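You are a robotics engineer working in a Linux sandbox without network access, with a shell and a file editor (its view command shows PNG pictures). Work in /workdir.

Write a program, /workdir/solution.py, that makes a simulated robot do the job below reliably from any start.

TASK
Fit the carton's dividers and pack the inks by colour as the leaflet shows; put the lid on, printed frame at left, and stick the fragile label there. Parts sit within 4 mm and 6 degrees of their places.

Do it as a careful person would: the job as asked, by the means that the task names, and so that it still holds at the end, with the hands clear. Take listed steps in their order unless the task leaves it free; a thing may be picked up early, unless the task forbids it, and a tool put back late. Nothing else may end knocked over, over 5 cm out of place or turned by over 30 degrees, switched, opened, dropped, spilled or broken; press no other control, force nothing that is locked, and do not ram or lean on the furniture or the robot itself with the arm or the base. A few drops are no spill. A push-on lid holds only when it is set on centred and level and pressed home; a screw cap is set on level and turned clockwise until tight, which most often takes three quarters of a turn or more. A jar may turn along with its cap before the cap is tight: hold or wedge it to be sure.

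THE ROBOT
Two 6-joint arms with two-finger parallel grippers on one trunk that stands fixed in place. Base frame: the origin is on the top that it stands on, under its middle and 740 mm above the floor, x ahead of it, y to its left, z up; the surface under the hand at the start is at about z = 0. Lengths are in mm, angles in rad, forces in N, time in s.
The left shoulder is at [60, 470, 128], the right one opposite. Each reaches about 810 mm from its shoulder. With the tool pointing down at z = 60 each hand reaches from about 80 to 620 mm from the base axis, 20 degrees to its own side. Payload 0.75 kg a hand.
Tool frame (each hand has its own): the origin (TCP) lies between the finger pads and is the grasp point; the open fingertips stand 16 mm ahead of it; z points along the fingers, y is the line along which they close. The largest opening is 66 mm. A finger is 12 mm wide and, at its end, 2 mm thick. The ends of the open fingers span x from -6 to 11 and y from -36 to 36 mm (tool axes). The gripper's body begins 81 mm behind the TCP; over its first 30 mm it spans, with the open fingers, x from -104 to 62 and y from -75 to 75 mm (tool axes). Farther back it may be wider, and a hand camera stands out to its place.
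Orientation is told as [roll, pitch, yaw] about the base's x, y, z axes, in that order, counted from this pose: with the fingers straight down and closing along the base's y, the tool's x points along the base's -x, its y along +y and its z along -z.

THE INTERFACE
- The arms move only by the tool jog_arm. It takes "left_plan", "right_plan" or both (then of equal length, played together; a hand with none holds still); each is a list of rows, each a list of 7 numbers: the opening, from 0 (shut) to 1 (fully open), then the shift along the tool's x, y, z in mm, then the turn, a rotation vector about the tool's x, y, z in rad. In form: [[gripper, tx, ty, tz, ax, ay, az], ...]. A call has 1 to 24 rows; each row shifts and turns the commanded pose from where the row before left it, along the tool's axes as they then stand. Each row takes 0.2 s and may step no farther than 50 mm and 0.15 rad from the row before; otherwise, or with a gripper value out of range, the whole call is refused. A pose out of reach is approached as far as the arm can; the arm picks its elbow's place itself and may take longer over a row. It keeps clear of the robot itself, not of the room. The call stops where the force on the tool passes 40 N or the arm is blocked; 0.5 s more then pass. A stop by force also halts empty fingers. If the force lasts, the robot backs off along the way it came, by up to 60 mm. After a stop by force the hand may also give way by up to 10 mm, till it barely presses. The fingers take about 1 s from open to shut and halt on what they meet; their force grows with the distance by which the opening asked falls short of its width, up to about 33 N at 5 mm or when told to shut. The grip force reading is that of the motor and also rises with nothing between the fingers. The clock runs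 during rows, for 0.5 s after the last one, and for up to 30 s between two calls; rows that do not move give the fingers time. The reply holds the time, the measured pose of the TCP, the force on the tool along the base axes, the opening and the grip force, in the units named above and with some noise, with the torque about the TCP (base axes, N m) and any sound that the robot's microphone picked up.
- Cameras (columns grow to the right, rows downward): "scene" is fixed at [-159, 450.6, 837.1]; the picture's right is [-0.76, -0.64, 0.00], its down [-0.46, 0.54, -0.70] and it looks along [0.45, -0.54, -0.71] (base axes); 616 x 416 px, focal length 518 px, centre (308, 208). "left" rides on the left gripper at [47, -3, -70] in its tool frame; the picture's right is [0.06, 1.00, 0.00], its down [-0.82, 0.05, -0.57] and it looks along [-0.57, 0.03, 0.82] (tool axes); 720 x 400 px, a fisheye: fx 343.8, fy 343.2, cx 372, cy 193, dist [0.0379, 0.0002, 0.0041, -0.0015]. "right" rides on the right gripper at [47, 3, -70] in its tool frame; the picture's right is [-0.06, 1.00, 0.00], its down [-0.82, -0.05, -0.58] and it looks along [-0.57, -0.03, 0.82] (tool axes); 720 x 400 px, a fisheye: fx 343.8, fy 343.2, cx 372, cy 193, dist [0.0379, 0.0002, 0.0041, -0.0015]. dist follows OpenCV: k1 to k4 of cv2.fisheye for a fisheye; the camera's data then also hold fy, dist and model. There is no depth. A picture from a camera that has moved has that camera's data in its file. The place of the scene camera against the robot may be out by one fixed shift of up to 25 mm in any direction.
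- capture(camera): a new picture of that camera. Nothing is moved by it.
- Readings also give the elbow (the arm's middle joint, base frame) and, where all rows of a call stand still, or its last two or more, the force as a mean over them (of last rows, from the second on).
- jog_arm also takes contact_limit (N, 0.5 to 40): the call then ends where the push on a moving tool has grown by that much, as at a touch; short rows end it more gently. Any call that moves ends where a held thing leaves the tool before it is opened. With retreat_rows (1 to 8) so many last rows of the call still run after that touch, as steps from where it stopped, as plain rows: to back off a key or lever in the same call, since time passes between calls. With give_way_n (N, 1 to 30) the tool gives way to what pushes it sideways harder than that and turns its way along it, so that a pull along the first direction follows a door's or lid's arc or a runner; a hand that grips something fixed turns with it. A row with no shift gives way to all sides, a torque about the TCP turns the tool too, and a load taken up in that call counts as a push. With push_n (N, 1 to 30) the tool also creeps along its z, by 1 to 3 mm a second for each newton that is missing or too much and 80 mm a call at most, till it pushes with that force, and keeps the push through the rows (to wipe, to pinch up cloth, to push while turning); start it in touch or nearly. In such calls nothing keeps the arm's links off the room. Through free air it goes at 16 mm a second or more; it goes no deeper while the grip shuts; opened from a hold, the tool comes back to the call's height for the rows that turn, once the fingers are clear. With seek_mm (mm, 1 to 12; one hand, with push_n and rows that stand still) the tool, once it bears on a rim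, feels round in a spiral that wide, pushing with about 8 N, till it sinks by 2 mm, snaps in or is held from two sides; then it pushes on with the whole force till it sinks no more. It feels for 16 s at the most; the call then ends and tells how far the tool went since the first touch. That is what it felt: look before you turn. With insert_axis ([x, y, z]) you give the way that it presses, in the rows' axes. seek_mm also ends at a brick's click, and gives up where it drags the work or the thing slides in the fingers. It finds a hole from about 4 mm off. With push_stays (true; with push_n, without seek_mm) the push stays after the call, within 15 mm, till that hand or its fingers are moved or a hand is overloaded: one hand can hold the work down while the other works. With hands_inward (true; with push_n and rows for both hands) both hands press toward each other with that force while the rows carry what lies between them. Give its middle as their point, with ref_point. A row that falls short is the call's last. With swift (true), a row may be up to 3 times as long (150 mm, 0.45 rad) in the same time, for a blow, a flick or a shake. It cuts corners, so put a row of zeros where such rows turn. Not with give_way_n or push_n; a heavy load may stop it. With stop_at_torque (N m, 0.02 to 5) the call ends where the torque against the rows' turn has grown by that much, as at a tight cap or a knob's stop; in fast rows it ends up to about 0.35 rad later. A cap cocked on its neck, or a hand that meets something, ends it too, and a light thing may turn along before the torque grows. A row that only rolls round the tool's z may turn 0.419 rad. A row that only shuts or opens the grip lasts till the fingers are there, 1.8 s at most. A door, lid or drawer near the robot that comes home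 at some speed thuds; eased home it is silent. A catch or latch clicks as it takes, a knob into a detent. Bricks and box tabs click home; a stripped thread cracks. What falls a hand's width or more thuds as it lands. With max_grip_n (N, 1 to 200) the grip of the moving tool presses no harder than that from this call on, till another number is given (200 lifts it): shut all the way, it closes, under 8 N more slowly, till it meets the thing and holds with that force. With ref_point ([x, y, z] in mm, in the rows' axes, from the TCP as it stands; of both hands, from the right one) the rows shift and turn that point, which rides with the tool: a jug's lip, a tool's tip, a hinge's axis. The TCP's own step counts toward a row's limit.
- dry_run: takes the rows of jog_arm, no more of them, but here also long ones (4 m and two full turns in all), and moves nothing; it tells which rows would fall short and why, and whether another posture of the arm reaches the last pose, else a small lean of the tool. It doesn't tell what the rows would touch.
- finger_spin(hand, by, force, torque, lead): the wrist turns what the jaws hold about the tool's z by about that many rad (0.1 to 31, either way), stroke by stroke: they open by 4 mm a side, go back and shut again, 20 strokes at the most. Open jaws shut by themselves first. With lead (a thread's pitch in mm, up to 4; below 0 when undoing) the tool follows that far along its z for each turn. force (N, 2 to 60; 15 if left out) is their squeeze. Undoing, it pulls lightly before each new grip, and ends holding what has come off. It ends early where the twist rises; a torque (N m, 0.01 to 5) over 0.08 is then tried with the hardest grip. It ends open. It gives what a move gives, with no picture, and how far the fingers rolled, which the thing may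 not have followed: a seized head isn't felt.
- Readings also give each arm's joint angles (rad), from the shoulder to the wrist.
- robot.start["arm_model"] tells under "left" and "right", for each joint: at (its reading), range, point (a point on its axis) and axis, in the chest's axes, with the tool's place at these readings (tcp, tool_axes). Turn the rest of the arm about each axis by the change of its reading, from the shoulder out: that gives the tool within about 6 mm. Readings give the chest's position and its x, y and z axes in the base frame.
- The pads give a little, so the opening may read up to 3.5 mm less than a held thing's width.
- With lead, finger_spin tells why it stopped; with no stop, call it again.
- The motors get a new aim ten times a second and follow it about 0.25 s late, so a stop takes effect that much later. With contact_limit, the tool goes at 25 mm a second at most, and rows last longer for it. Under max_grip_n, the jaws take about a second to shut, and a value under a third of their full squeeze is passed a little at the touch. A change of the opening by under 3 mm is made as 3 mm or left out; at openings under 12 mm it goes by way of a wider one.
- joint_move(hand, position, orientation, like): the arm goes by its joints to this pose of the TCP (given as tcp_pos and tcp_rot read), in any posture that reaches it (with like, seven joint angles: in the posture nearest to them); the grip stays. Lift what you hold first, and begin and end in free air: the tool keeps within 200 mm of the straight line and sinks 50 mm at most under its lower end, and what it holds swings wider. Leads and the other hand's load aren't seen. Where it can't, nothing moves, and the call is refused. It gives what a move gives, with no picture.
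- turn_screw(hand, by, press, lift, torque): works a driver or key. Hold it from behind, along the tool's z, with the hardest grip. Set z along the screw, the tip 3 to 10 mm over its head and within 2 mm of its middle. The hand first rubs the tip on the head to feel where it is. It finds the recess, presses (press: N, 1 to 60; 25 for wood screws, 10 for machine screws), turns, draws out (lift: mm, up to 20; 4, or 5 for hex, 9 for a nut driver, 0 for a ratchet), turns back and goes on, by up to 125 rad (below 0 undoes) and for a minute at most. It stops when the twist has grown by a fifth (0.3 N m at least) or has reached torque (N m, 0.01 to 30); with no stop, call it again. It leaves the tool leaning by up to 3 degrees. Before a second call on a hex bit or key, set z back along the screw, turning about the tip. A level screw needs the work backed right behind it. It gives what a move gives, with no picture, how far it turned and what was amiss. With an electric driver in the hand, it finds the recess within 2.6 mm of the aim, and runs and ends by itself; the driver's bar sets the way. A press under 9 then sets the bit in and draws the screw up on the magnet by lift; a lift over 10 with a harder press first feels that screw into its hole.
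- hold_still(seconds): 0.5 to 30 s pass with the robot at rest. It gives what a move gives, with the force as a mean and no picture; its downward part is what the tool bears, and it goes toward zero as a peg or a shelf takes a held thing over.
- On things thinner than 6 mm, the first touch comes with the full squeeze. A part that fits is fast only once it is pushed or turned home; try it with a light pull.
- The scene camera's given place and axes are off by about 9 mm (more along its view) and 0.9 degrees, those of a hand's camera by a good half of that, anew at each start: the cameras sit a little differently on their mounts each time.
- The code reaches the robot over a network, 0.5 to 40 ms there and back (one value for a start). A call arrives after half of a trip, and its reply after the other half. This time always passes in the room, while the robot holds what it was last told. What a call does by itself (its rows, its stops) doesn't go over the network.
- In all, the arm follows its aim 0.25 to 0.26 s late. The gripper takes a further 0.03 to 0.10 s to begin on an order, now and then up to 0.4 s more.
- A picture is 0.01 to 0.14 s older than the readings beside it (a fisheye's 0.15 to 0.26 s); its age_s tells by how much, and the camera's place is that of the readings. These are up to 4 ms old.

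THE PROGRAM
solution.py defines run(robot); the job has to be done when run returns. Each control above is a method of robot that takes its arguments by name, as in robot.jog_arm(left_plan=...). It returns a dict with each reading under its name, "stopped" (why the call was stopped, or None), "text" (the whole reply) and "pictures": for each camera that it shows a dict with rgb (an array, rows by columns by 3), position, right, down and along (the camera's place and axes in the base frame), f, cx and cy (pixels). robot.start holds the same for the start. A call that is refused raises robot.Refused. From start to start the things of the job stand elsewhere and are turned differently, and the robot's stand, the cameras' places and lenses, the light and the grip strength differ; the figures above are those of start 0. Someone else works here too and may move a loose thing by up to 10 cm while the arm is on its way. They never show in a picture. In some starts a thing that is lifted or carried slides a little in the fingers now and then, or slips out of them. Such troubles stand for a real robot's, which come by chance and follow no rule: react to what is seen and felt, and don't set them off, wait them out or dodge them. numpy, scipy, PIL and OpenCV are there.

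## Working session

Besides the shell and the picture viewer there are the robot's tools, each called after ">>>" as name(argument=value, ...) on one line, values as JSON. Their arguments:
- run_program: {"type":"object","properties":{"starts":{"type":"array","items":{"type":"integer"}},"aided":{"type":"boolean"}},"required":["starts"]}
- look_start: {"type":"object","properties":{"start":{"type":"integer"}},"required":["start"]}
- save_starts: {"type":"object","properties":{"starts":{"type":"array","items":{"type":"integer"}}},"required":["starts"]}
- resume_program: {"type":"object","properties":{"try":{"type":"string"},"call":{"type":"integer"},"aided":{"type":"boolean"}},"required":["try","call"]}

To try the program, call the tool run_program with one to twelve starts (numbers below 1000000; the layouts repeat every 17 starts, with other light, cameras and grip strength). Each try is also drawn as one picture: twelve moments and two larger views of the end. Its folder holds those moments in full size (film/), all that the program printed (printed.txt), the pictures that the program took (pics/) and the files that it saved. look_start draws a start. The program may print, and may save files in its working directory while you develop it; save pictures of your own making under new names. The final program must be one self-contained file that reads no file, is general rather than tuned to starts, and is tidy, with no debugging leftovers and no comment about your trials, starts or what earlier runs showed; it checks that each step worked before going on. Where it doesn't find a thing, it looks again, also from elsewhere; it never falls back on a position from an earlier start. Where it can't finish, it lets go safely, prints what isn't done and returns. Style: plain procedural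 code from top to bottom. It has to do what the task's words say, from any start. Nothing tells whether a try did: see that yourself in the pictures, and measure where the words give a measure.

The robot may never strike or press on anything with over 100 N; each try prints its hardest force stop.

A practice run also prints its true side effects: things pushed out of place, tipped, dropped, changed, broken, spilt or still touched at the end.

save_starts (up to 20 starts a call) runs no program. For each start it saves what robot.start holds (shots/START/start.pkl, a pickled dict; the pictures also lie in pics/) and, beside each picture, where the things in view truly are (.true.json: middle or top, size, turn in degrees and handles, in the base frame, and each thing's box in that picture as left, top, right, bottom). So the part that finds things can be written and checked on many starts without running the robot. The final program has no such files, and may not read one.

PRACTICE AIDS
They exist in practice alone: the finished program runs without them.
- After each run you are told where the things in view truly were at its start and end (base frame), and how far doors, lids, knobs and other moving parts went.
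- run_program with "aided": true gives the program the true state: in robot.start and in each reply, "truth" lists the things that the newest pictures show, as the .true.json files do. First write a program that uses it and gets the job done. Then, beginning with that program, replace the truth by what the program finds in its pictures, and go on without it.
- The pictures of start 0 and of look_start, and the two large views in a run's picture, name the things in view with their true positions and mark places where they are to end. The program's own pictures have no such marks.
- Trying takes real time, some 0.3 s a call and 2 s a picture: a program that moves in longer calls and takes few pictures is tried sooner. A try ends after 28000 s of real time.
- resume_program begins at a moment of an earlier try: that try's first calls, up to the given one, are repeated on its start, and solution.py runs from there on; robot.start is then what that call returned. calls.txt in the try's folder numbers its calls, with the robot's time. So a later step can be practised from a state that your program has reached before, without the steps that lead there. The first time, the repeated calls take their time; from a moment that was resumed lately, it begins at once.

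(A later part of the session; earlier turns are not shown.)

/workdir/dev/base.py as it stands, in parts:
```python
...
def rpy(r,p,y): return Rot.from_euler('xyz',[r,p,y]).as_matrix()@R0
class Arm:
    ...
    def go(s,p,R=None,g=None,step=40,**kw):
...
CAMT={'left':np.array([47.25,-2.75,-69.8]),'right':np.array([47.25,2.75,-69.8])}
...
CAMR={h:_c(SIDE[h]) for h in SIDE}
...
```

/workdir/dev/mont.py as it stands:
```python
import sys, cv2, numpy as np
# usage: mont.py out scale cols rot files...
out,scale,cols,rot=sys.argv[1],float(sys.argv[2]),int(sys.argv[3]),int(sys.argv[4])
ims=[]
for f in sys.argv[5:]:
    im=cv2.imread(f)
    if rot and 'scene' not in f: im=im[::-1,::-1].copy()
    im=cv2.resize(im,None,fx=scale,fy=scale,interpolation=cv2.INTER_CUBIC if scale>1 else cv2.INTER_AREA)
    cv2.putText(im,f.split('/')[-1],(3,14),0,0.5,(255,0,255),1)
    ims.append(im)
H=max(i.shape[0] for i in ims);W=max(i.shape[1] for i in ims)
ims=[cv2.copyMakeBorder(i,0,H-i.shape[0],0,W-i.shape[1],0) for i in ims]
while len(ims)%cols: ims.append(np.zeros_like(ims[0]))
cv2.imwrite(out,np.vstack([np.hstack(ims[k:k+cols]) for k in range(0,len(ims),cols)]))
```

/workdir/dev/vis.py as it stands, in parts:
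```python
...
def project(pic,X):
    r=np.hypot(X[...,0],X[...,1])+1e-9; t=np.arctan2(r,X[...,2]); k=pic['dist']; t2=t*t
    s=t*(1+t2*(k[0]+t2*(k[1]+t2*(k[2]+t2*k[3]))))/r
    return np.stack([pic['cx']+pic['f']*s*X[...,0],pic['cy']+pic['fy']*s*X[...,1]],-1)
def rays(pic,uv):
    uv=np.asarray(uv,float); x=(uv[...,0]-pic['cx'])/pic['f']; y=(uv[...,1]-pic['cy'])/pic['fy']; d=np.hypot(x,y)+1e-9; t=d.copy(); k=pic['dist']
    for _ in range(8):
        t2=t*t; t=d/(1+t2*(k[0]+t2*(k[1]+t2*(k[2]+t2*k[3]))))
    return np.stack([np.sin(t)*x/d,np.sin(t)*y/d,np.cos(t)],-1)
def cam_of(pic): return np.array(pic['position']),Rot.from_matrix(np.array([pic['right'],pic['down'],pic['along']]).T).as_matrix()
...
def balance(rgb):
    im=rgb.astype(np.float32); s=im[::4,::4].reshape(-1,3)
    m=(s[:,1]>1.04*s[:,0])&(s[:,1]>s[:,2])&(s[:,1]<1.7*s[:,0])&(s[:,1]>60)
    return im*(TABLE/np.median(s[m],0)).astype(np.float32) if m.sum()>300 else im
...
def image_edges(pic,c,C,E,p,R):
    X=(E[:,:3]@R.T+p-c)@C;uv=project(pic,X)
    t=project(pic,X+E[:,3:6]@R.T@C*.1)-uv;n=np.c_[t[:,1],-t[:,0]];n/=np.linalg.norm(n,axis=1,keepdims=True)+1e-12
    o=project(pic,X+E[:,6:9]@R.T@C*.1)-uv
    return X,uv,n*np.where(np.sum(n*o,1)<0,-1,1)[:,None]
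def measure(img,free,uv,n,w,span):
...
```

View /workdir/view/a.png

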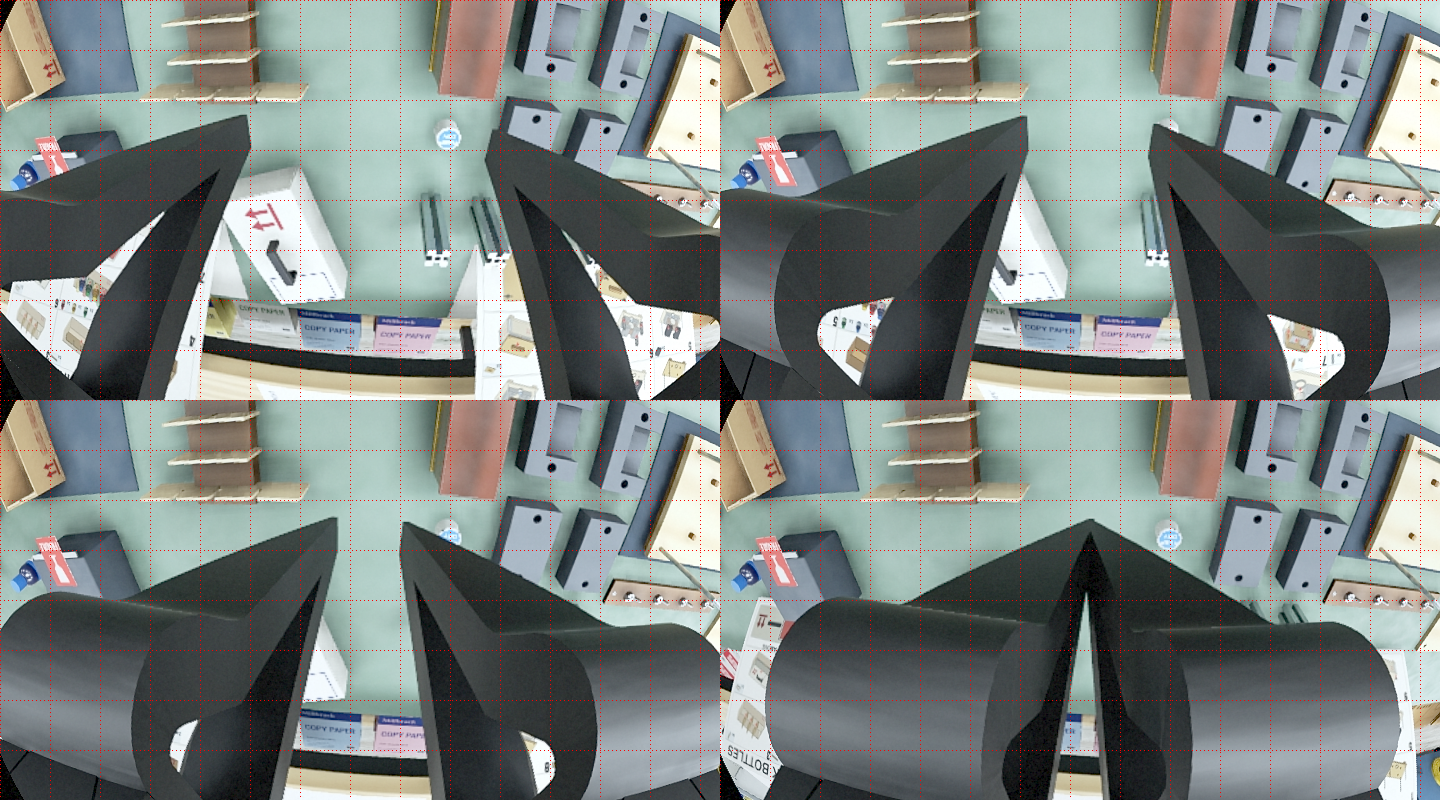

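```bash
cd /workdir/dev; cat > t7.py <<'EOF'
import pickle
from vis import *
from scipy.optimize import least_squares
np.set_printoptions(precision=2,suppress=True,linewidth=200)
def rv(v): return Rot.from_rotvec(v).as_matrix()
HE={(0,'left'):[-3.32,2.22,3.83,1.05,-0.91,-0.1],(0,'right'):[-4.91,-2.67,1.76,-0.34,-0.03,-0.92],(6,'left'):[0.74,10.93,11.21,-0.57,0.8,2.2],(6,'right'):[-8.26,-2.42,-4.95,0.16,0.26,-0.4]}
S={}
for s in(0,6):
    D=pickle.load(open(f'/workdir/runs/006_start{s}/data.pkl','rb'))
    for h in('left','right'):
        V=[x for x in D['shots'] if x['kind']=='fingers' and x['hand']==h]
        L=[]
        for x in V:
            c,C=cam_of(x['pic']);p=np.array(x['r'][h+'_tcp_pos']);R=rpy(*x['r'][h+'_tcp_rot'])
            L.append((x['pic'],x['r'][h+'_opening'],R.T@(c-p),R.T@C))
        S[s,h]=L;print(s,h,L[0][2],Rot.from_matrix(L[0][3]@CAMR[h].T).as_rotvec()*100,[x['pic'][k] for k in('f','fy','cx','cy')],x['pic']['dist'])
def cam(l,m): return l[2]+m[:3],rv(np.array(m[3:])*.01)@l[3]
L=S[0,'left'];m=np.array(HE[0,'left'])
def tri(obs):
    def f(X):
        o=[]
        for i,sg,uv in obs:
            c,C=cam(L[i],m);o+=list(project(L[i][0],(np.array([X[0],sg*(X[1]+L[i][1]/2),X[2]])-c)@C)-uv)
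        return o
    r=least_squares(f,[0,0,10]);return r.x,r.fun
print(tri([(0,-1,(247,116)),(2,-1,(306,117)),(0,1,(493,129)),(2,1,(433,124))]))
print(tri([(0,-1,(251,146)),(2,-1,(308,148)),(0,1,(486,159)),(2,1,(428,155))]))
def onz(i,sg,uv,z=None,y=None):
    c,C=cam(L[i],m);d=C@rays(L[i][0],uv);t=(z-c[2])/d[2] if y is None else (sg*(y+L[i][1]/2)-c[1])/d[1];X=c+t*d;return X*[1,sg,1]-[0,L[i][1]/2,0]
for z in(-10,-20,-30,-40): print(z,onz(0,-1,(165,400),z),onz(0,1,(541,400),z),onz(2,-1,(245,400),z),'|',onz(0,-1,(50,188),z),onz(2,-1,(130,193),z),onz(0,1,(655,224),z))
pickle.dump((S,HE),open('fing.pkl','wb'))
EOF
python3 t7.py
```

```text
0 left [ 47.09  -2.85 -69.92] [-0.14  0.06  0.1 ] [343.8, 343.2, 372.0, 193.0] [ 0.04  0.    0.   -0.  ]
0 right [ 47.24   2.24 -69.24] [-0.14  0.01  0.01] [343.8, 343.2, 372.0, 193.0] [ 0.04  0.    0.   -0.  ]
6 left [ 47.11  -2.68 -69.52] [0.14 0.11 0.1 ] [343.8, 343.2, 372.0, 193.0] [ 0.04  0.    0.   -0.  ]
6 right [ 49.51   2.09 -67.7 ] [-0.01  0.04 -0.02] [343.8, 343.2, 372.0, 193.0] [ 0.04  0.    0.   -0.  ]
(array([ 8.32,  0.1 , 16.15]), array([-1.3 , -0.67,  0.09, -0.13, -1.29,  0.44, -0.01,  0.21]))
(array([-0.45, -0.21, 15.23]), array([-1.62, -0.21, -0.26,  0.13, -1.5 , -0.04, -0.39, -0.1 ]))
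-10 [-153.32   77.88  -10.  ] [-120.43   62.24  -10.  ] [-123.05   36.25  -10.  ] | [ -0.44  53.88 -10.  ] [ -0.04  39.8  -10.  ] [ -1.46  45.65 -10.  ]
-20 [-118.18   58.24  -20.  ] [-91.15  45.15 -20.  ] [-93.26  26.95 -20.  ] | [  7.44  38.51 -20.  ] [  7.77  29.86 -20.  ] [  6.6   31.53 -20.  ]
-30 [-83.04  38.59 -30.  ] [-61.88  28.07 -30.  ] [-63.47  17.65 -30.  ] | [ 15.33  23.15 -30.  ] [ 15.59  19.93 -30.  ] [ 14.67  17.4  -30.  ]
-40 [-47.91  18.94 -40.  ] [-32.61  10.99 -40.  ] [-33.68   8.35 -40.  ] | [ 23.21   7.78 -40.  ] [ 23.41  10.   -40.  ] [ 22.73   3.27 -40.  ]
```

```bash
cd /workdir/dev; cat > t8.py <<'EOF'
import pickle
from vis import *
from scipy.optimize import least_squares
np.set_printoptions(precision=2,suppress=True,linewidth=200)
def rv(v): return Rot.from_rotvec(v).as_matrix()
S,HE=pickle.load(open('fing.pkl','rb'))
for s in(0,6):
    D=pickle.load(open(f'/workdir/runs/006_start{s}/data.pkl','rb'))
    for h in('left','right'):
        o=[]
        for x in D['shots']:
            if x['hand']!=h: continue
            c,C=cam_of(x['pic']);p=np.array(x['r'][h+'_tcp_pos']);R=rpy(*x['r'][h+'_tcp_rot']);o.append(np.r_[R.T@(c-p),Rot.from_matrix(R.T@C@CAMR[h].T).as_rotvec()*1000])
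        o=np.array(o);print(s,h,np.median(o,0),np.median(abs(o-np.median(o,0)),0))
print(x['pic']['position'],x['pic']['right'],x['pic'].keys())
V=np.array([[21,12,-37],[8.3,0,16.1],[-.4,0,15.6],[-18,3,-45.]])
def pts(V,g):
    E=[]
    for sg in(1,-1):
        W=(V+[0,g/2,0])*[1,sg,1]
        for a,b,n,lo,hi in((0,1,16,.25,.95),(1,2,6,.15,.85),(2,3,16,.05,.95)):
            t=np.linspace(lo,hi,n)[:,None];E.append(np.c_[W[a]+t*(W[b]-W[a]),np.tile((W[b]-W[a])/np.linalg.norm(W[b]-W[a]),(n,1)),np.tile([[1,0,0],[0,-sg,0],[0,-sg,0]][a],(n,1)),np.tile(-LUM,(n,1))])
    return np.vstack(E)
keys=list(S);M={k:np.array(HE[k],float) for k in keys};I=np.eye(3);O=np.zeros(3);free=np.ones((400,720),np.float32);free[:3]=free[-3:]=0
def cam(k,m): return CAMT[k[1]]+m[:3],rv(np.array(m[3:])*.01)@CAMR[k[1]]
for span in(20,12,6,3,2):
    obs=[]
    for k in keys:
        for l in S[k][:4]+S[k][6:]:
            img=np.minimum(balance(l[0]['rgb']),110);E=pts(V,l[1]);X,uv,n=image_edges(l[0],*cam(k,M[k]),E,O,I);d,ok,vis=measure(img,free,uv,n,E[:,9:],span);obs.append((k,l,uv+n*d[:,None],n,ok))
    def un(v):
        W=V.copy();W[0,:2]=v[:2];W[1]=v[2:5];W[2]=v[5:8];W[3,:2]=v[8:10];return W,{k:v[10+6*i:16+6*i] for i,k in enumerate(keys)}
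    def res(v):
        W,m=un(v);o=[]
        for k,l,t,n,ok in obs:
            c,C=cam(k,m[k]);o.append(np.sum((project(l[0],(pts(W,l[1])[:,:3]-c)@C)-t)*n,1)[ok])
        return np.r_[np.concatenate(o),np.concatenate([(m[k]-HE[k])*[1,1,1,3,3,3] for k in keys])]
    r=least_squares(res,np.r_[V[0,:2],V[1],V[2],V[3,:2],np.concatenate([M[k] for k in keys])],loss='cauchy',f_scale=max(.5,span/4),max_nfev=20);V,M=un(r.x)
    print(span,V.round(2).tolist(),np.median(abs(r.fun)),np.mean(abs(r.fun)<1))
for k in keys: print(k,M[k],M[k]-HE[k])
ims=[]
for k,l,t,n,ok in obs[0:3:2]+obs[10:13:2]:
    im=(255*(l[0]['rgb']/255.)**.55).astype(np.uint8);c,C=cam(k,M[k])
    for u in project(l[0],(pts(V,l[1])[:,:3]-c)@C): cv2.circle(im,tuple(u.round().astype(int).tolist()),1,(255,0,0),-1)
    ims.append(im)
cv2.imwrite('/workdir/view/a.png',np.vstack([np.hstack(ims[:2]),np.hstack(ims[2:])])[...,::-1])
EOF
python3 t8.py
```

```text
0 left [ 47.16  -2.85 -69.62  -0.44   0.16  -0.28] [0.08 0.1  0.12 0.69 0.43 0.31]
0 right [ 47.59   2.28 -69.34  -0.8   -0.62  -0.51] [0.35 0.19 0.12 0.59 0.7  0.53]
6 left [ 47.24  -2.84 -69.62   0.64   0.13   0.96] [0.13 0.13 0.1  0.64 0.82 0.44]
6 right [ 49.78   2.42 -67.68  -0.25   0.39   0.33] [0.44 0.19 0.12 0.85 0.57 0.5 ]
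[282.8 -81.9 257.9] [-0.98  0.21 -0.01] dict_keys(['position', 'right', 'down', 'along', 'f', 'cx', 'cy', 'fy', 'dist', 'model', 'age_s', 'rgb'])
20 [[19.31, 19.94, -37.0], [8.02, 0.14, 15.57], [-2.09, -0.04, 14.84], [-23.46, 5.83, -45.0]] 0.2545324032864591 0.9496306245802552
12 [[18.23, 24.68, -37.0], [8.07, 0.19, 15.98], [-2.06, 0.01, 15.36], [-23.83, 6.08, -45.0]] 0.17853240434452777 0.9698996655518395
6 [[18.2, 25.47, -37.0], [8.31, 0.17, 15.88], [-1.79, -0.02, 15.24], [-23.62, 6.09, -45.0]] 0.1671597311472453 0.9825386165211552
3 [[18.31, 25.46, -37.0], [8.45, 0.15, 15.69], [-1.67, -0.02, 15.11], [-23.41, 6.07, -45.0]] 0.16183925429176033 0.9879194630872483
2 [[18.3, 25.37, -37.0], [8.46, 0.15, 15.47], [-1.63, -0.02, 14.89], [-23.28, 6.05, -45.0]] 0.15790352849291572 0.9885752688172043
(0, 'left') [-3.77  1.64  2.35  0.62 -0.87 -0.14] [-0.45 -0.58 -1.48 -0.43  0.04 -0.04]
(0, 'right') [-4.99 -1.63  1.08 -0.07 -0.06  0.93] [-0.08  1.04 -0.68  0.27 -0.03  1.85]
(6, 'left') [ 1.08  9.6  11.36 -0.78  0.32  0.27] [ 0.34 -1.33  0.15 -0.21 -0.48 -1.93]
(6, 'right') [-5.72 -1.47 -4.4   0.29  0.3   1.13] [2.54 0.95 0.55 0.13 0.04 1.53]
```

View /workdir/view/a.png

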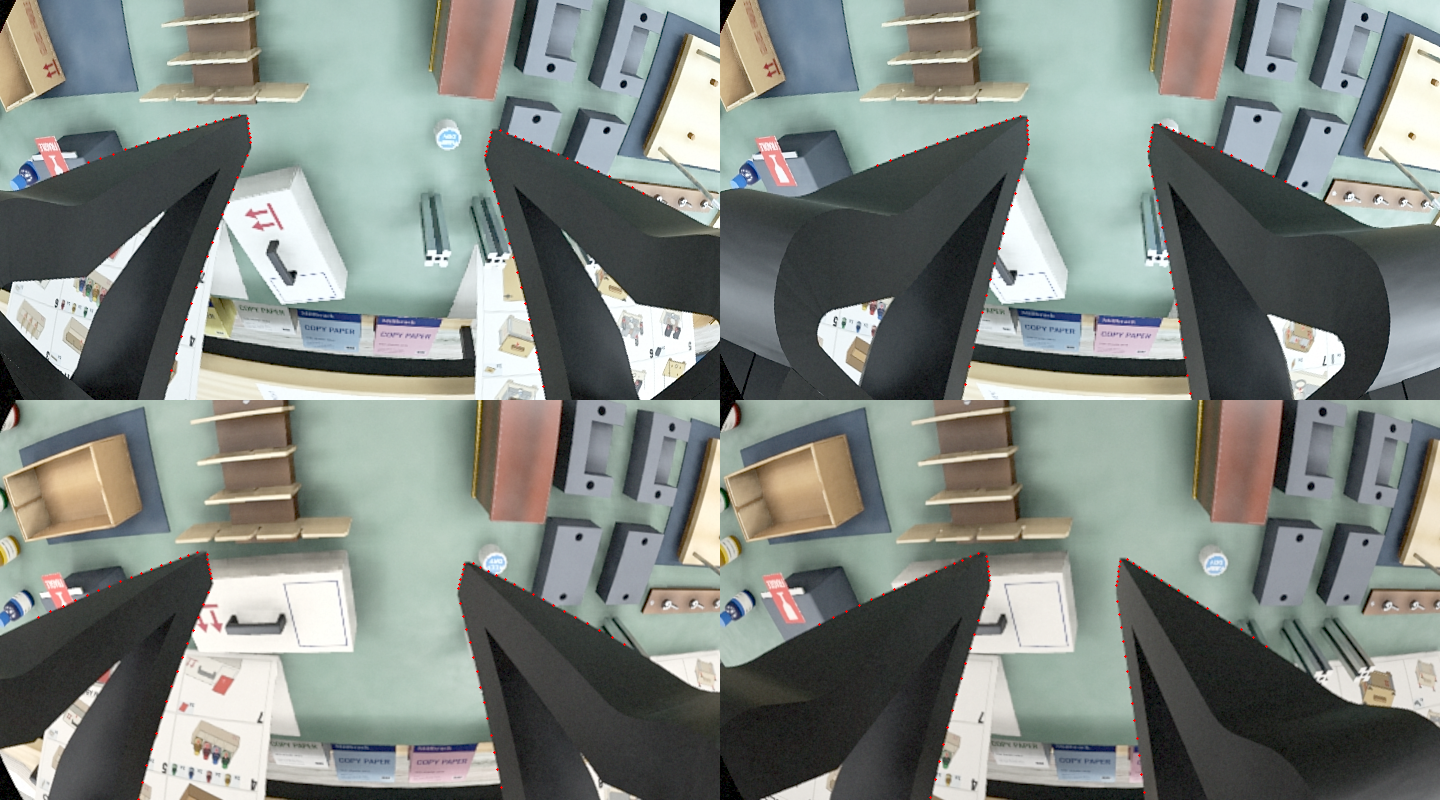

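```bash
cd /workdir
ls runs/005_start0/pics | head -40; python3 dev/mont.py view/a.png 1.0 2 1 $(ls runs/005_start0/pics/*.png | grep -v scene | sed -n '3,10p')
```

```text
000_left.json
000_left.png
000_right.json
000_right.png
000_scene.json
000_scene.png
006_right.json
006_right.png
009_right.json
009_right.png
013_right.json
013_right.png
016_right.json
016_right.png
020_right.json
020_right.png
025_right.json
025_right.png
029_right.json
029_right.png
035_right.json
035_right.png
041_right.json
041_right.png
048_left.json
048_left.png
052_left.json
052_left.png
055_left.json
055_left.png
061_left.json
061_left.png
067_left.json
067_left.png
```

View /workdir/view/a.png

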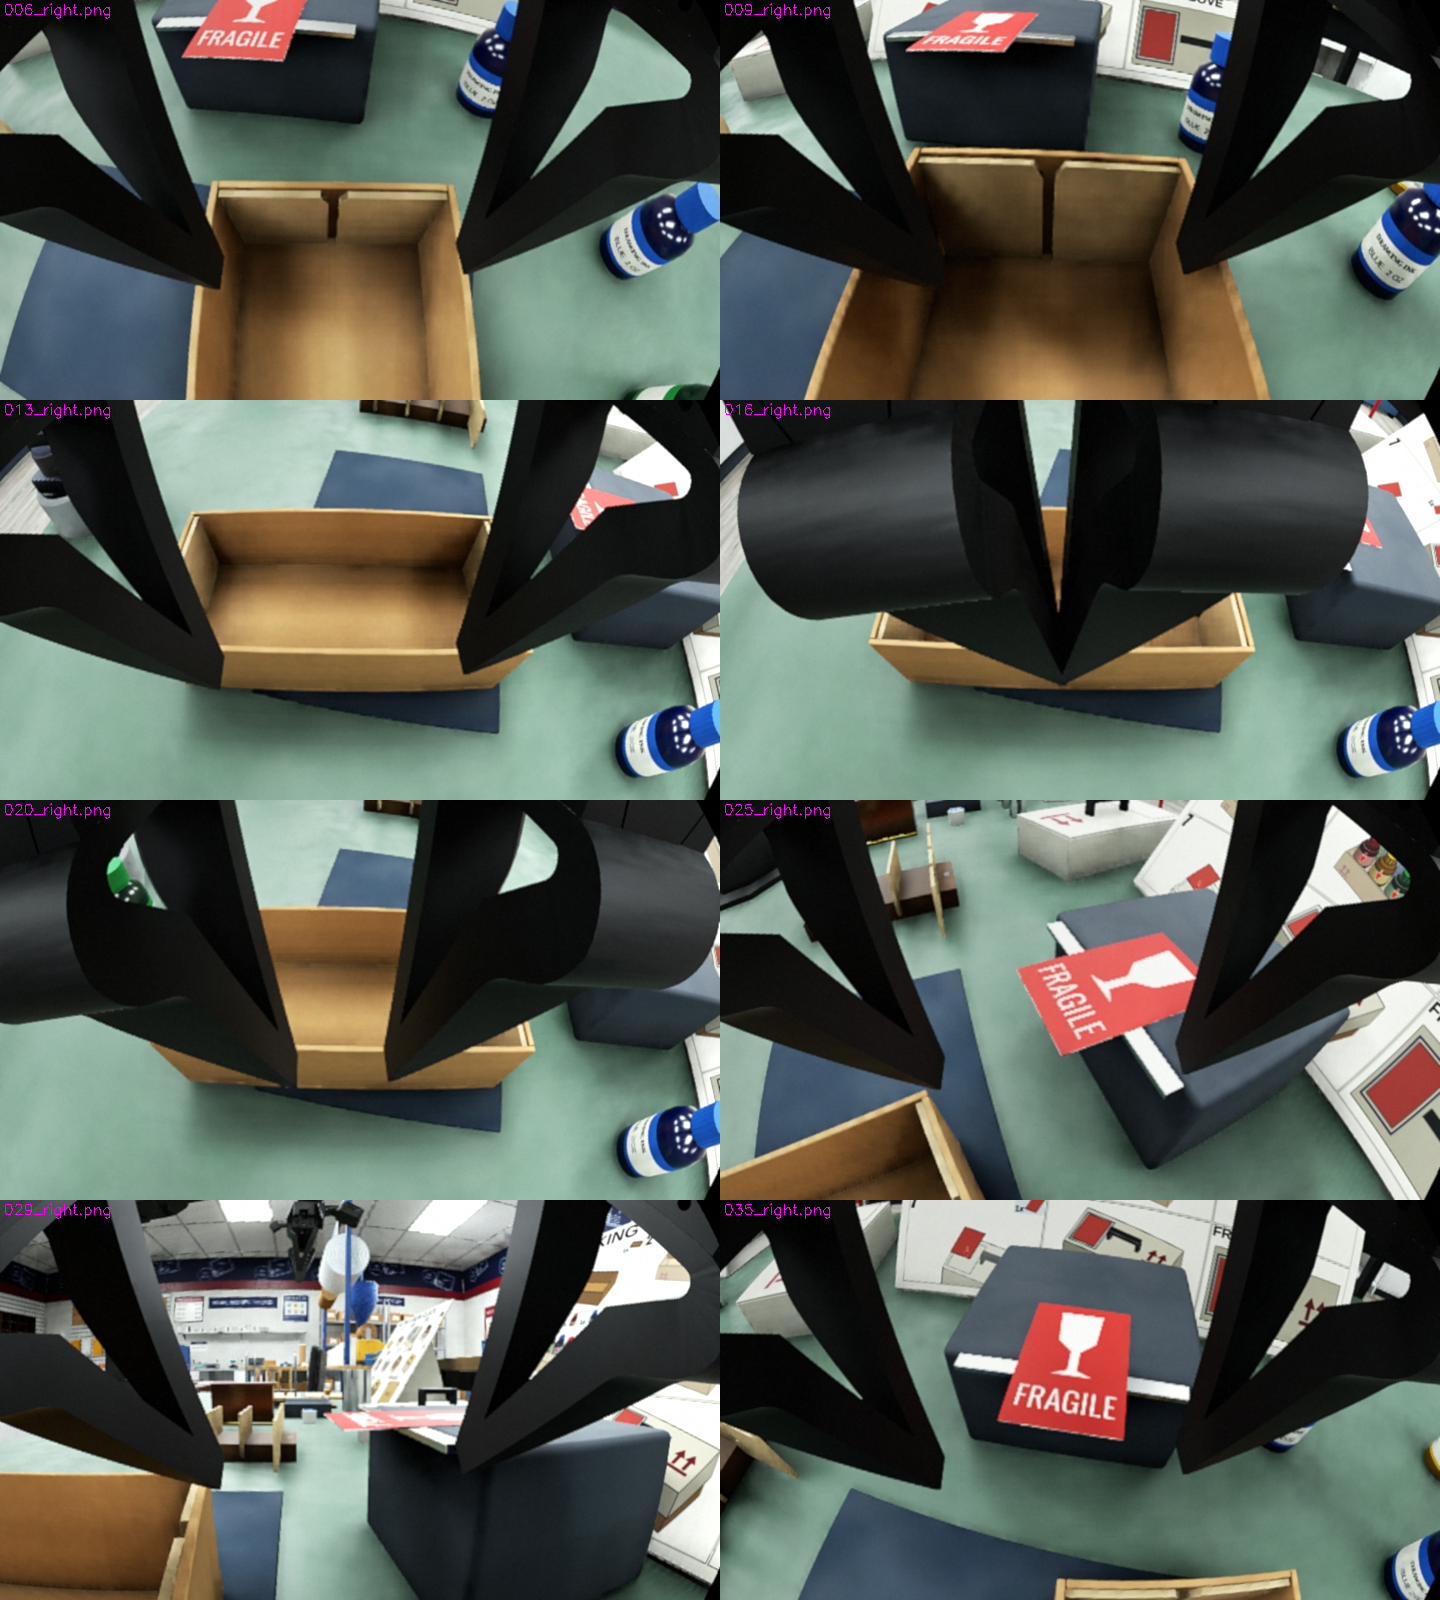

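```bash
cd /workdir; python3 dev/mont.py view/a.png 1.0 2 1 $(ls runs/005_start0/pics/*.png | grep -v scene | sed -n '11,16p')
```

```text
(no output)
```

View /workdir/view/a.png

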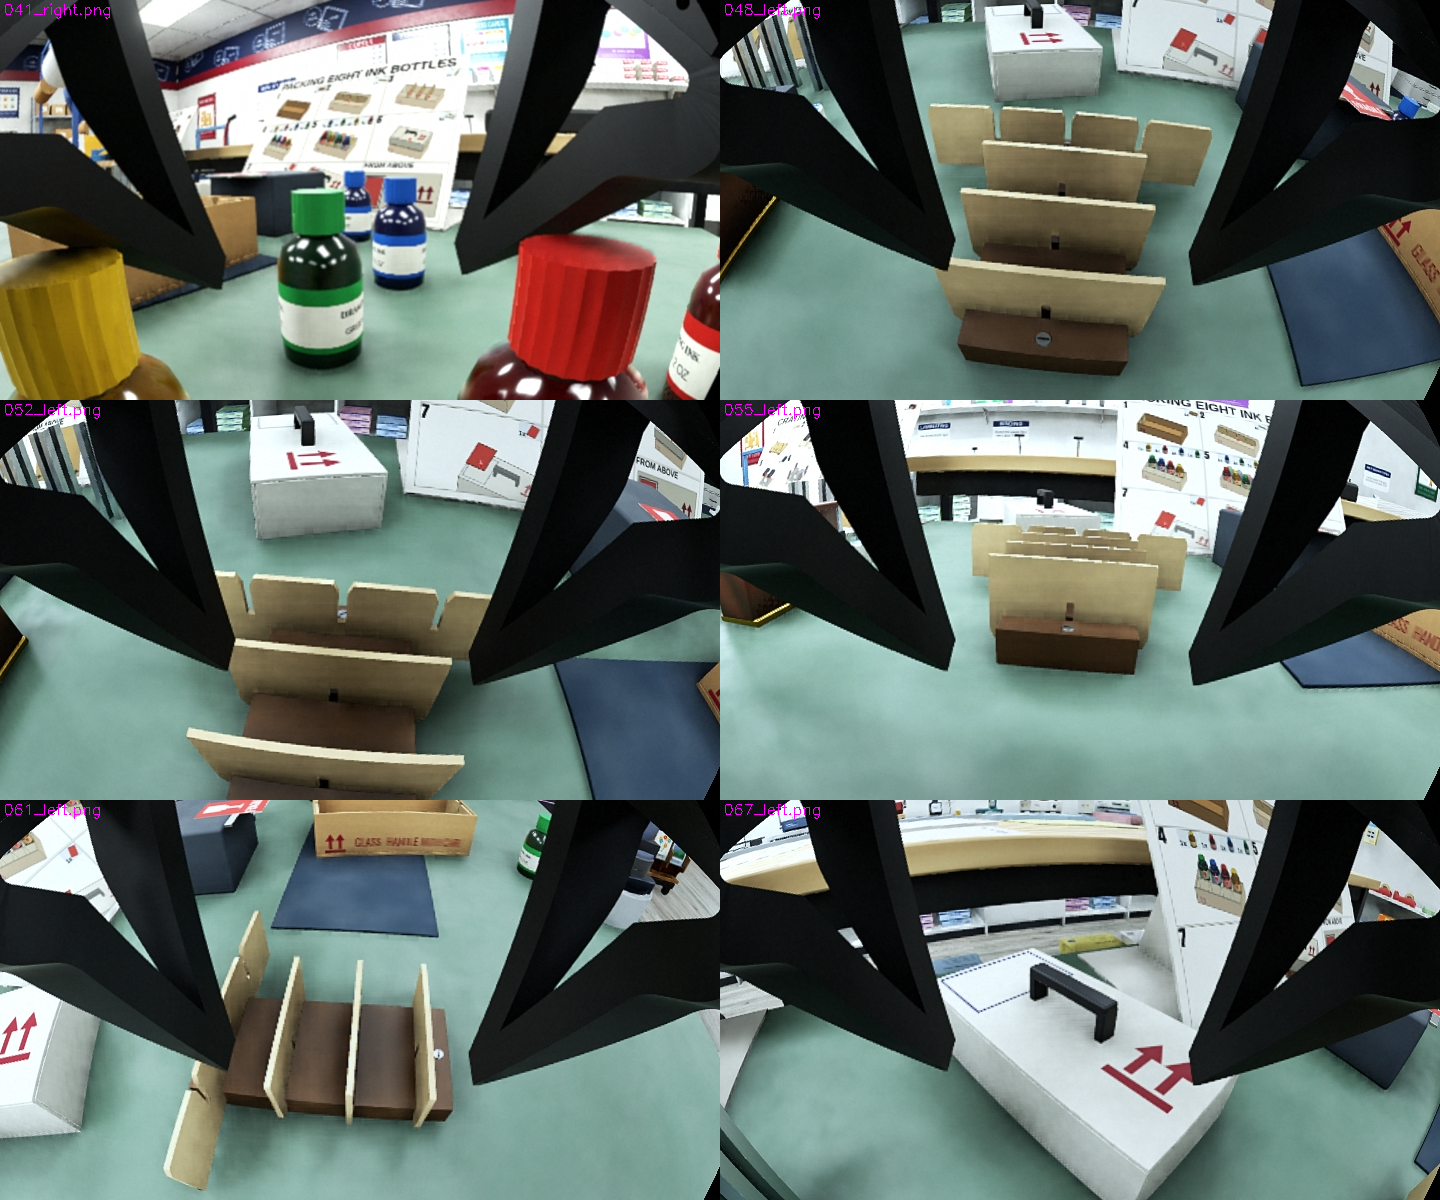

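```bash
mkdir -p /workdir/src && cd /workdir/src && cat > 10_arm.py <<'EOF'
# ---------------------------------------------------------------- poses and kinematics

def pose(place=(0, 0, 0), turn=(0, 0, 0)):
    """4 x 4 matrix from a position and a rotation vector."""
    m = np.eye(4)
    m[:3, :3] = cv2.Rodrigues(np.array(turn, float))[0]
    m[:3, 3] = place
    return m


def twist(m):
    """Position and rotation vector of a 4 x 4 matrix."""
    return np.r_[m[:3, 3], Rotation.from_matrix(m[:3, :3]).as_rotvec()]


def upright(x, y, z, yaw=0.0):
    return pose((x, y, z), (0, 0, yaw))


def raised(m, height):
    return pose((0, 0, height)) @ m


def heading(m):
    return np.arctan2(m[1, 0], m[0, 0])


def wrapped(angle, period=2 * np.pi):
    return (angle + period / 2) % period - period / 2


def carried(m, points):
    return np.asarray(points) @ m[:3, :3].T + m[:3, 3]


def pointing(place, yaw, lean=0.0):
    """Tool pose with the fingers down, the camera facing yaw and the fingers leant that way."""
    return upright(*place, yaw) @ pose(turn=(0, np.pi - lean, 0))


def forward(hand, q):
    upper = pose(SHOULDER[hand], (0, 0, q[0])) @ pose(turn=(0, q[1], 0))
    fore = upper @ pose((ELBOW_OFFSET, 0, LINK), (0, q[2], 0)) @ pose((0, 0, LINK), (0, 0, q[3]))
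    return fore @ pose(turn=(0, q[4], 0)) @ pose((0, 0, HAND), (0, 0, q[5]))


def inverse(hand, tool, near):
    """Joint angles for a tool pose, with the wrist in the posture nearest to the given angles."""
    x, y, z = tool[:3, 3] - HAND * tool[:3, 2] - SHOULDER[hand]
    upper, kink = np.hypot(ELBOW_OFFSET, LINK), np.arctan2(ELBOW_OFFSET, LINK)
    bend = np.arccos(np.clip((x * x + y * y + z * z - upper ** 2 - LINK ** 2) / (2 * upper * LINK), -1, 1))
    lift = np.arctan2(np.hypot(x, y), z) - np.arctan2(LINK * np.sin(bend), upper + LINK * np.cos(bend))
    arm = [np.arctan2(y, x), lift - kink, bend + kink]
    m = (pose(turn=(0, 0, arm[0])) @ pose(turn=(0, lift + bend, 0))).T @ tool
    sign = 1 if m[0, 2] * np.cos(near[3]) + m[1, 2] * np.sin(near[3]) > 0 else -1
    return np.r_[arm, np.arctan2(sign * m[1, 2], sign * m[0, 2]), sign * np.arccos(np.clip(m[2, 2], -1, 1)),
                 np.arctan2(sign * m[2, 1], -sign * m[2, 0])]


def within_limits(q):
    return bool(np.all((q > JOINT_LOW) & (q < JOINT_HIGH)))


def joints(hand):
    """The arm's joint angles as the motors read them."""
    reply, side = world["reply"], SIDE[hand]
    tool = pose(reply[hand + "_tcp_pos"], Rotation.from_euler("xyz", reply[hand + "_tcp_rot"]).as_rotvec())
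    near = np.array(reply[hand + "_joint angles"])[[0, 1, 3, 4, 5, 6]] * [side, 1, 1, side, 1, side]
    return inverse(hand, tool @ pointing((0, 0, 0), 0), near)


def base_error(hand, errors):
    return pose(SHOULDER[hand] + errors[12:15], errors[15:18]) @ pose(-SHOULDER[hand])


def true_tool(hand, q, errors):
    """Where the tool truly is at these readings. Errors: camera mount, joint zeros, arm base; six each."""
    return base_error(hand, errors) @ forward(hand, q + errors[6:12])


def mount(hand, errors):
    """The camera's pose in the tool frame."""
    return pose(errors[:3]) @ pose(CAMERA_PLACE[hand], errors[3:6]) @ pose(turn=CAMERA_TURN[hand])


def tool_now(hand):
    return true_tool(hand, joints(hand), arms[hand]["errors"])


def readings_for(hand, tool, near=np.zeros(6)):
    """The joint readings at which the tool truly has this pose."""
    errors = arms[hand]["errors"]
    return inverse(hand, inv(base_error(hand, errors)) @ tool, near) - errors[6:12]


# ---------------------------------------------------------------- moving

def lead(hand, q, way):
    """How far the joints' aim has to lie beyond q, against sag and against friction in the way they go."""
    tool = forward(hand, q)
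    reach = np.hypot(*(tool[:2, 3] - 130 * tool[:2, 2] - SHOULDER[hand][:2]))
    sag = np.array([0, 0.038 * reach, 10, 0, 0, 0])
    friction = np.array([4, 0.019 * reach, 6, 3, 4, 5])
    return (friction * way - sag) / 1000


def drive(hand, path, free=True, **options):
    """Takes the arm through these joint readings. Tells whether it got to the end without a stop."""
    arm, rows = arms[hand], []
    last, aim = joints(hand), forward(hand, arm["aim"])
    for q in path:
        going = np.abs(q - last) > 0.0012
        arm["way"], last = np.where(going, np.sign(q - last), arm["way"]), np.where(going, q, last)
        arm["aim"] = last + lead(hand, last, arm["way"])
        step, aim = inv(aim) @ forward(hand, arm["aim"]), forward(hand, arm["aim"])
        rows.append([arm["opening"] / FULL_OPENING, *twist(step).tolist()])
    for first in range(0, len(rows), 24):
        world["reply"] = world["robot"].jog_arm(**{hand + "_plan": rows[first:first + 24]}, **options)
        if world["reply"]["stopped"]:
            arm["way"], free = np.zeros(6), True
            break
    if free:
        arm["aim"] = joints(hand) + lead(hand, joints(hand), arm["way"])
    return not world["reply"]["stopped"]


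def steps_between(start, end, step):
    change = twist(inv(start) @ end)
    return int(max(np.linalg.norm(change[:3]) / step, np.linalg.norm(change[3:]) / 0.11)) + 1


def slide(hand, target, step=20, **options):
    """Moves the tool along a straight line."""
    start, q = tool_now(hand), joints(hand)
    count, change, path = steps_between(start, target, step), twist(inv(start) @ target), []
    for k in range(1, count + 1):
        q = readings_for(hand, start @ pose(*np.split(change * k / count, 2)), q)
        path.append(q)
    return drive(hand, path + [q], **options)


def swing(hand, target, step=32):
    """Moves the tool through free air by turning all joints evenly."""
    start, end = joints(hand), readings_for(hand, target)
    marks = [forward(hand, q) for q in np.linspace(start, end, 6)]
    count = 5 * max(steps_between(a, b, step / 8) for a, b in zip(marks, marks[1:])) // 8
    count = max(count, int(np.sum(np.abs(end - start)[[0, 3, 4, 5]]) / 0.16),
                5 * max(np.linalg.norm(twist(inv(a) @ b)[3:]) for a, b in zip(marks, marks[1:])) // 0.11)
    return drive(hand, [*np.linspace(start, end, int(count) + 2)[1:], end])
EOF
cat > 00_head.py <<'EOF'
import cv2
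import numpy as np
from numpy.linalg import inv, norm
from scipy.spatial.transform import Rotation

SIDE = {"left": -1, "right": 1}
SHOULDER = {hand: np.array([60.0, -470.0 * side, 128.0]) for hand, side in SIDE.items()}
ELBOW_OFFSET, LINK, HAND = 59.55, 300.0, 199.8
JOINT_LOW = np.array([-2.9, -1.7, 0.56, -2.9, -1.7, -2.95])
JOINT_HIGH = np.array([2.9, 1.17, 2.95, 2.9, 2.12, 2.95])
FULL_OPENING = 66.0
CAMERA_PLACE = {hand: (47.25, 2.75 * side, -69.8) for hand, side in SIDE.items()}
CAMERA_TURN = {hand: Rotation.from_matrix(np.transpose([[-0.06 * side, 0.998, 0], [-0.817, -0.049 * side, -0.575],
                                                        [-0.574, -0.035 * side, 0.818]])).as_rotvec()
               for hand, side in SIDE.items()}
world, arms = {}, {}

EOF
cat > /workdir/dev/rec.py <<'EOF'
import signal,pickle
VIEWS=[((190,400,260),0,0),((170,190,260),.3,.15),((300,220,230),1.57,.1),((400,130,200),2.5,0),((220,50,210),0,0),((330,60,220),-1.4,0),((420,330,230),2.7,0),((300,270,170),1.45,.7),((230,430,260),0,0)]
def run(robot):
    signal.alarm(900)
    np.set_printoptions(precision=1,suppress=True,linewidth=200)
    world.update(robot=robot,reply=robot.start)
    for h in SIDE:
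        arms[h]=dict(errors=np.zeros(18),way=np.zeros(6),opening=66.)
        arms[h]['aim']=joints(h)+lead(h,joints(h),0)
    for h in SIDE:
        t=tool_now(h); slide(h,raised(t,max(0,260-t[2,3]))); swing(h,pointing((230,-430*SIDE[h],260),0))
    shots=[];log=[]
    for h in SIDE:
        s=SIDE[h]
        for (x,y,z),yaw,lean in VIEWS:
            T=pointing((x,-s*y,z),s*yaw,lean); ok=swing(h,T)
            log.append((h,'view',ok,world['reply']['stopped'],tool_now(h)[:3,3]-T[:3,3],'reach' in world['reply']['text']))
            r=world['reply']
            if (x,y)!=(230,430): shots.append(dict(hand=h,q=joints(h),opening=r[h+'_opening'],pic=robot.capture(camera=h)['pictures'][h]))
    rng=np.random.default_rng(int(robot.start['left_tcp_pos'][0]*10))
    for h in SIDE:
        for k in range(2):
            T=pointing((rng.uniform(230,300),-SIDE[h]*rng.uniform(0,100),150),rng.choice([0,1.57*SIDE[h]]),0)
            swing(h,raised(T,50));o=[tool_now(h)[:3,3]-T[:3,3]]
            for dz in(25,12,4,0,0,-20):
                slide(h,raised(T,dz));o.append(tool_now(h)[:3,3]-T[:3,3]-[0,0,dz])
            log.append((h,'desc',*o)); slide(h,raised(T,60))
        swing(h,pointing((230,-430*SIDE[h],260),0))
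    open('log.txt','w').write('\n'.join(' '.join(map(str,l)) for l in log))
    pickle.dump(dict(shots=shots,truth=robot.start.get('truth')),open('data.pkl','wb'))
EOF
cd /workdir; cat src/00_head.py src/10_arm.py dev/rec.py > solution.py
cat > dev/chk.py <<'EOF'
import sys; sys.path.insert(0,'/workdir')
from solution import *
import base,pickle
np.set_printoptions(precision=2,suppress=True,linewidth=200)
for h in SIDE:
    arms[h]=dict(errors=np.zeros(18)); s=SIDE[h]
    print(abs(mount(h,np.zeros(18))[:3,:3]-base.CAMR[h]).max())
    for (x,y,z),yaw,lean in VIEWS:
        T=pointing((x,-s*y,z),s*yaw,lean);q=readings_for(h,T);print(h,q,within_limits(q),abs(forward(h,q)-T).max()<1e-6,abs(T[:3,:3]-base.rpy(0,-lean,s*yaw)).max()<1e-9)
for s in range(17):
    world['reply']=d=pickle.load(open(f'/workdir/shots/{s}/start.pkl','rb'));print(s,[(np.round(d[h+'_tcp_pos']).tolist(),abs(joints(h)-base.joints(d,h)).max().round(3)) for h in SIDE])
EOF
cd dev && python3 chk.py
```

```text
0.00037169529878156027
left [-0.49 -0.69  2.05  0.    1.78 -0.49] True True True
left [-1.28 -0.25  1.74  0.12  1.57 -0.97] True True True
left [-0.76 -0.09  1.67 -0.07  1.49  0.81] True True True
left [-0.79  0.44  1.04 -0.    1.66  1.71] True True True
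left [-1.21  0.32  1.2   0.    1.62 -1.21] True True True
left [-0.99  0.5   0.88  0.    1.76 -2.39] True True True
left [-0.37  0.09  1.45 -0.    1.6   2.33] True True True
left [-0.31 -0.34  2.28 -0.76  1.02  1.49] True True True
left [-0.23 -0.6   2.    0.    1.74 -0.23] True True True
0.00037169529878144925
right [ 0.49 -0.69  2.05 -0.    1.78  0.49] True True True
right [ 1.28 -0.25  1.74 -0.12  1.57  0.97] True True True
right [ 0.76 -0.09  1.67  0.07  1.49 -0.81] True True True
right [ 0.79  0.44  1.04  0.    1.66 -1.71] True True True
right [ 1.21  0.32  1.2  -0.    1.62  1.21] True True True
right [ 0.99  0.5   0.88 -0.    1.76  2.39] True True True
right [ 0.37  0.09  1.45  0.    1.6  -2.33] True True True
right [ 0.31 -0.34  2.28  0.76  1.02 -1.49] True True True
right [ 0.23 -0.6   2.   -0.    1.74  0.23] True True True
0 [([396.0, 469.0, 283.0], np.float64(0.002)), ([380.0, -452.0, 290.0], np.float64(0.001))]
1 [([348.0, 54.0, 223.0], np.float64(0.002)), ([396.0, -260.0, 225.0], np.float64(0.001))]
2 [([394.0, 471.0, 202.0], np.float64(0.002)), ([341.0, -418.0, 334.0], np.float64(0.001))]
3 [([345.0, 72.0, 223.0], np.float64(0.001)), ([297.0, -192.0, 289.0], np.float64(0.001))]
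4 [([324.0, 140.0, 224.0], np.float64(0.003)), ([328.0, -128.0, 225.0], np.float64(0.001))]
5 [([396.0, 469.0, 284.0], np.float64(0.002)), ([317.0, -426.0, 290.0], np.float64(0.002))]
6 [([286.0, 23.0, 222.0], np.float64(0.002)), ([312.0, -280.0, 308.0], np.float64(0.001))]
7 [([332.0, 119.0, 224.0], np.float64(0.001)), ([320.0, -148.0, 225.0], np.float64(0.002))]
8 [([335.0, 110.0, 223.0], np.float64(0.003)), ([288.0, -207.0, 311.0], np.float64(0.001))]
9 [([287.0, 21.0, 223.0], np.float64(0.003)), ([393.0, -318.0, 226.0], np.float64(0.002))]
10 [([346.0, 68.0, 224.0], np.float64(0.002)), ([442.0, -397.0, 225.0], np.float64(0.001))]
11 [([395.0, 469.0, 241.0], np.float64(0.002)), ([315.0, -315.0, 249.0], np.float64(0.001))]
12 [([287.0, 22.0, 223.0], np.float64(0.001)), ([283.0, -213.0, 322.0], np.float64(0.002))]
13 [([394.0, 471.0, 202.0], np.float64(0.002)), ([337.0, -437.0, 341.0], np.float64(0.001))]
14 [([303.0, 183.0, 252.0], np.float64(0.001)), ([321.0, -147.0, 275.0], np.float64(0.002))]
15 [([288.0, 17.0, 223.0], np.float64(0.003)), ([288.0, -207.0, 287.0], np.float64(0.001))]
16 [([287.0, 5.0, 222.0], np.float64(0.006)), ([277.0, -221.0, 330.0], np.float64(0.001))]
```

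```bash
cd /workdir; python3 - <<'EOF'
import re
s=open('src/10_arm.py').read()
i=s.index('def steps_between');
s=s[:i]+'''def rows_needed(start, end, step):
    change = twist(inv(start) @ end)
    return max(norm(change[:3]) / step, norm(change[3:]) / 0.11)


def slide(hand, target, step=20, **options):
    """Moves the tool along a straight line."""
    start, q, path = tool_now(hand), joints(hand), []
    count, change = int(rows_needed(start, target, step)) + 1, twist(inv(start) @ target)
    for k in range(1, count + 1):
        q = readings_for(hand, start @ pose(*np.split(change * k / count, 2)), q)
        path.append(q)
    return drive(hand, path + [q], **options)


def swing(hand, target, step=32):
    """Moves the tool through free air by turning all joints evenly."""
    start, end = joints(hand), readings_for(hand, target)
    marks = [forward(hand, q) for q in np.linspace(start, end, 11)]
    count = int(10 * max(rows_needed(a, b, step) for a, b in zip(marks, marks[1:]))) + 1
    return drive(hand, [*np.linspace(start, end, count + 1)[1:], end])
'''
open('src/10_arm.py','w').write(s)
EOF
cat src/00_head.py src/10_arm.py dev/rec.py > solution.py
```

```text
(no output)
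```

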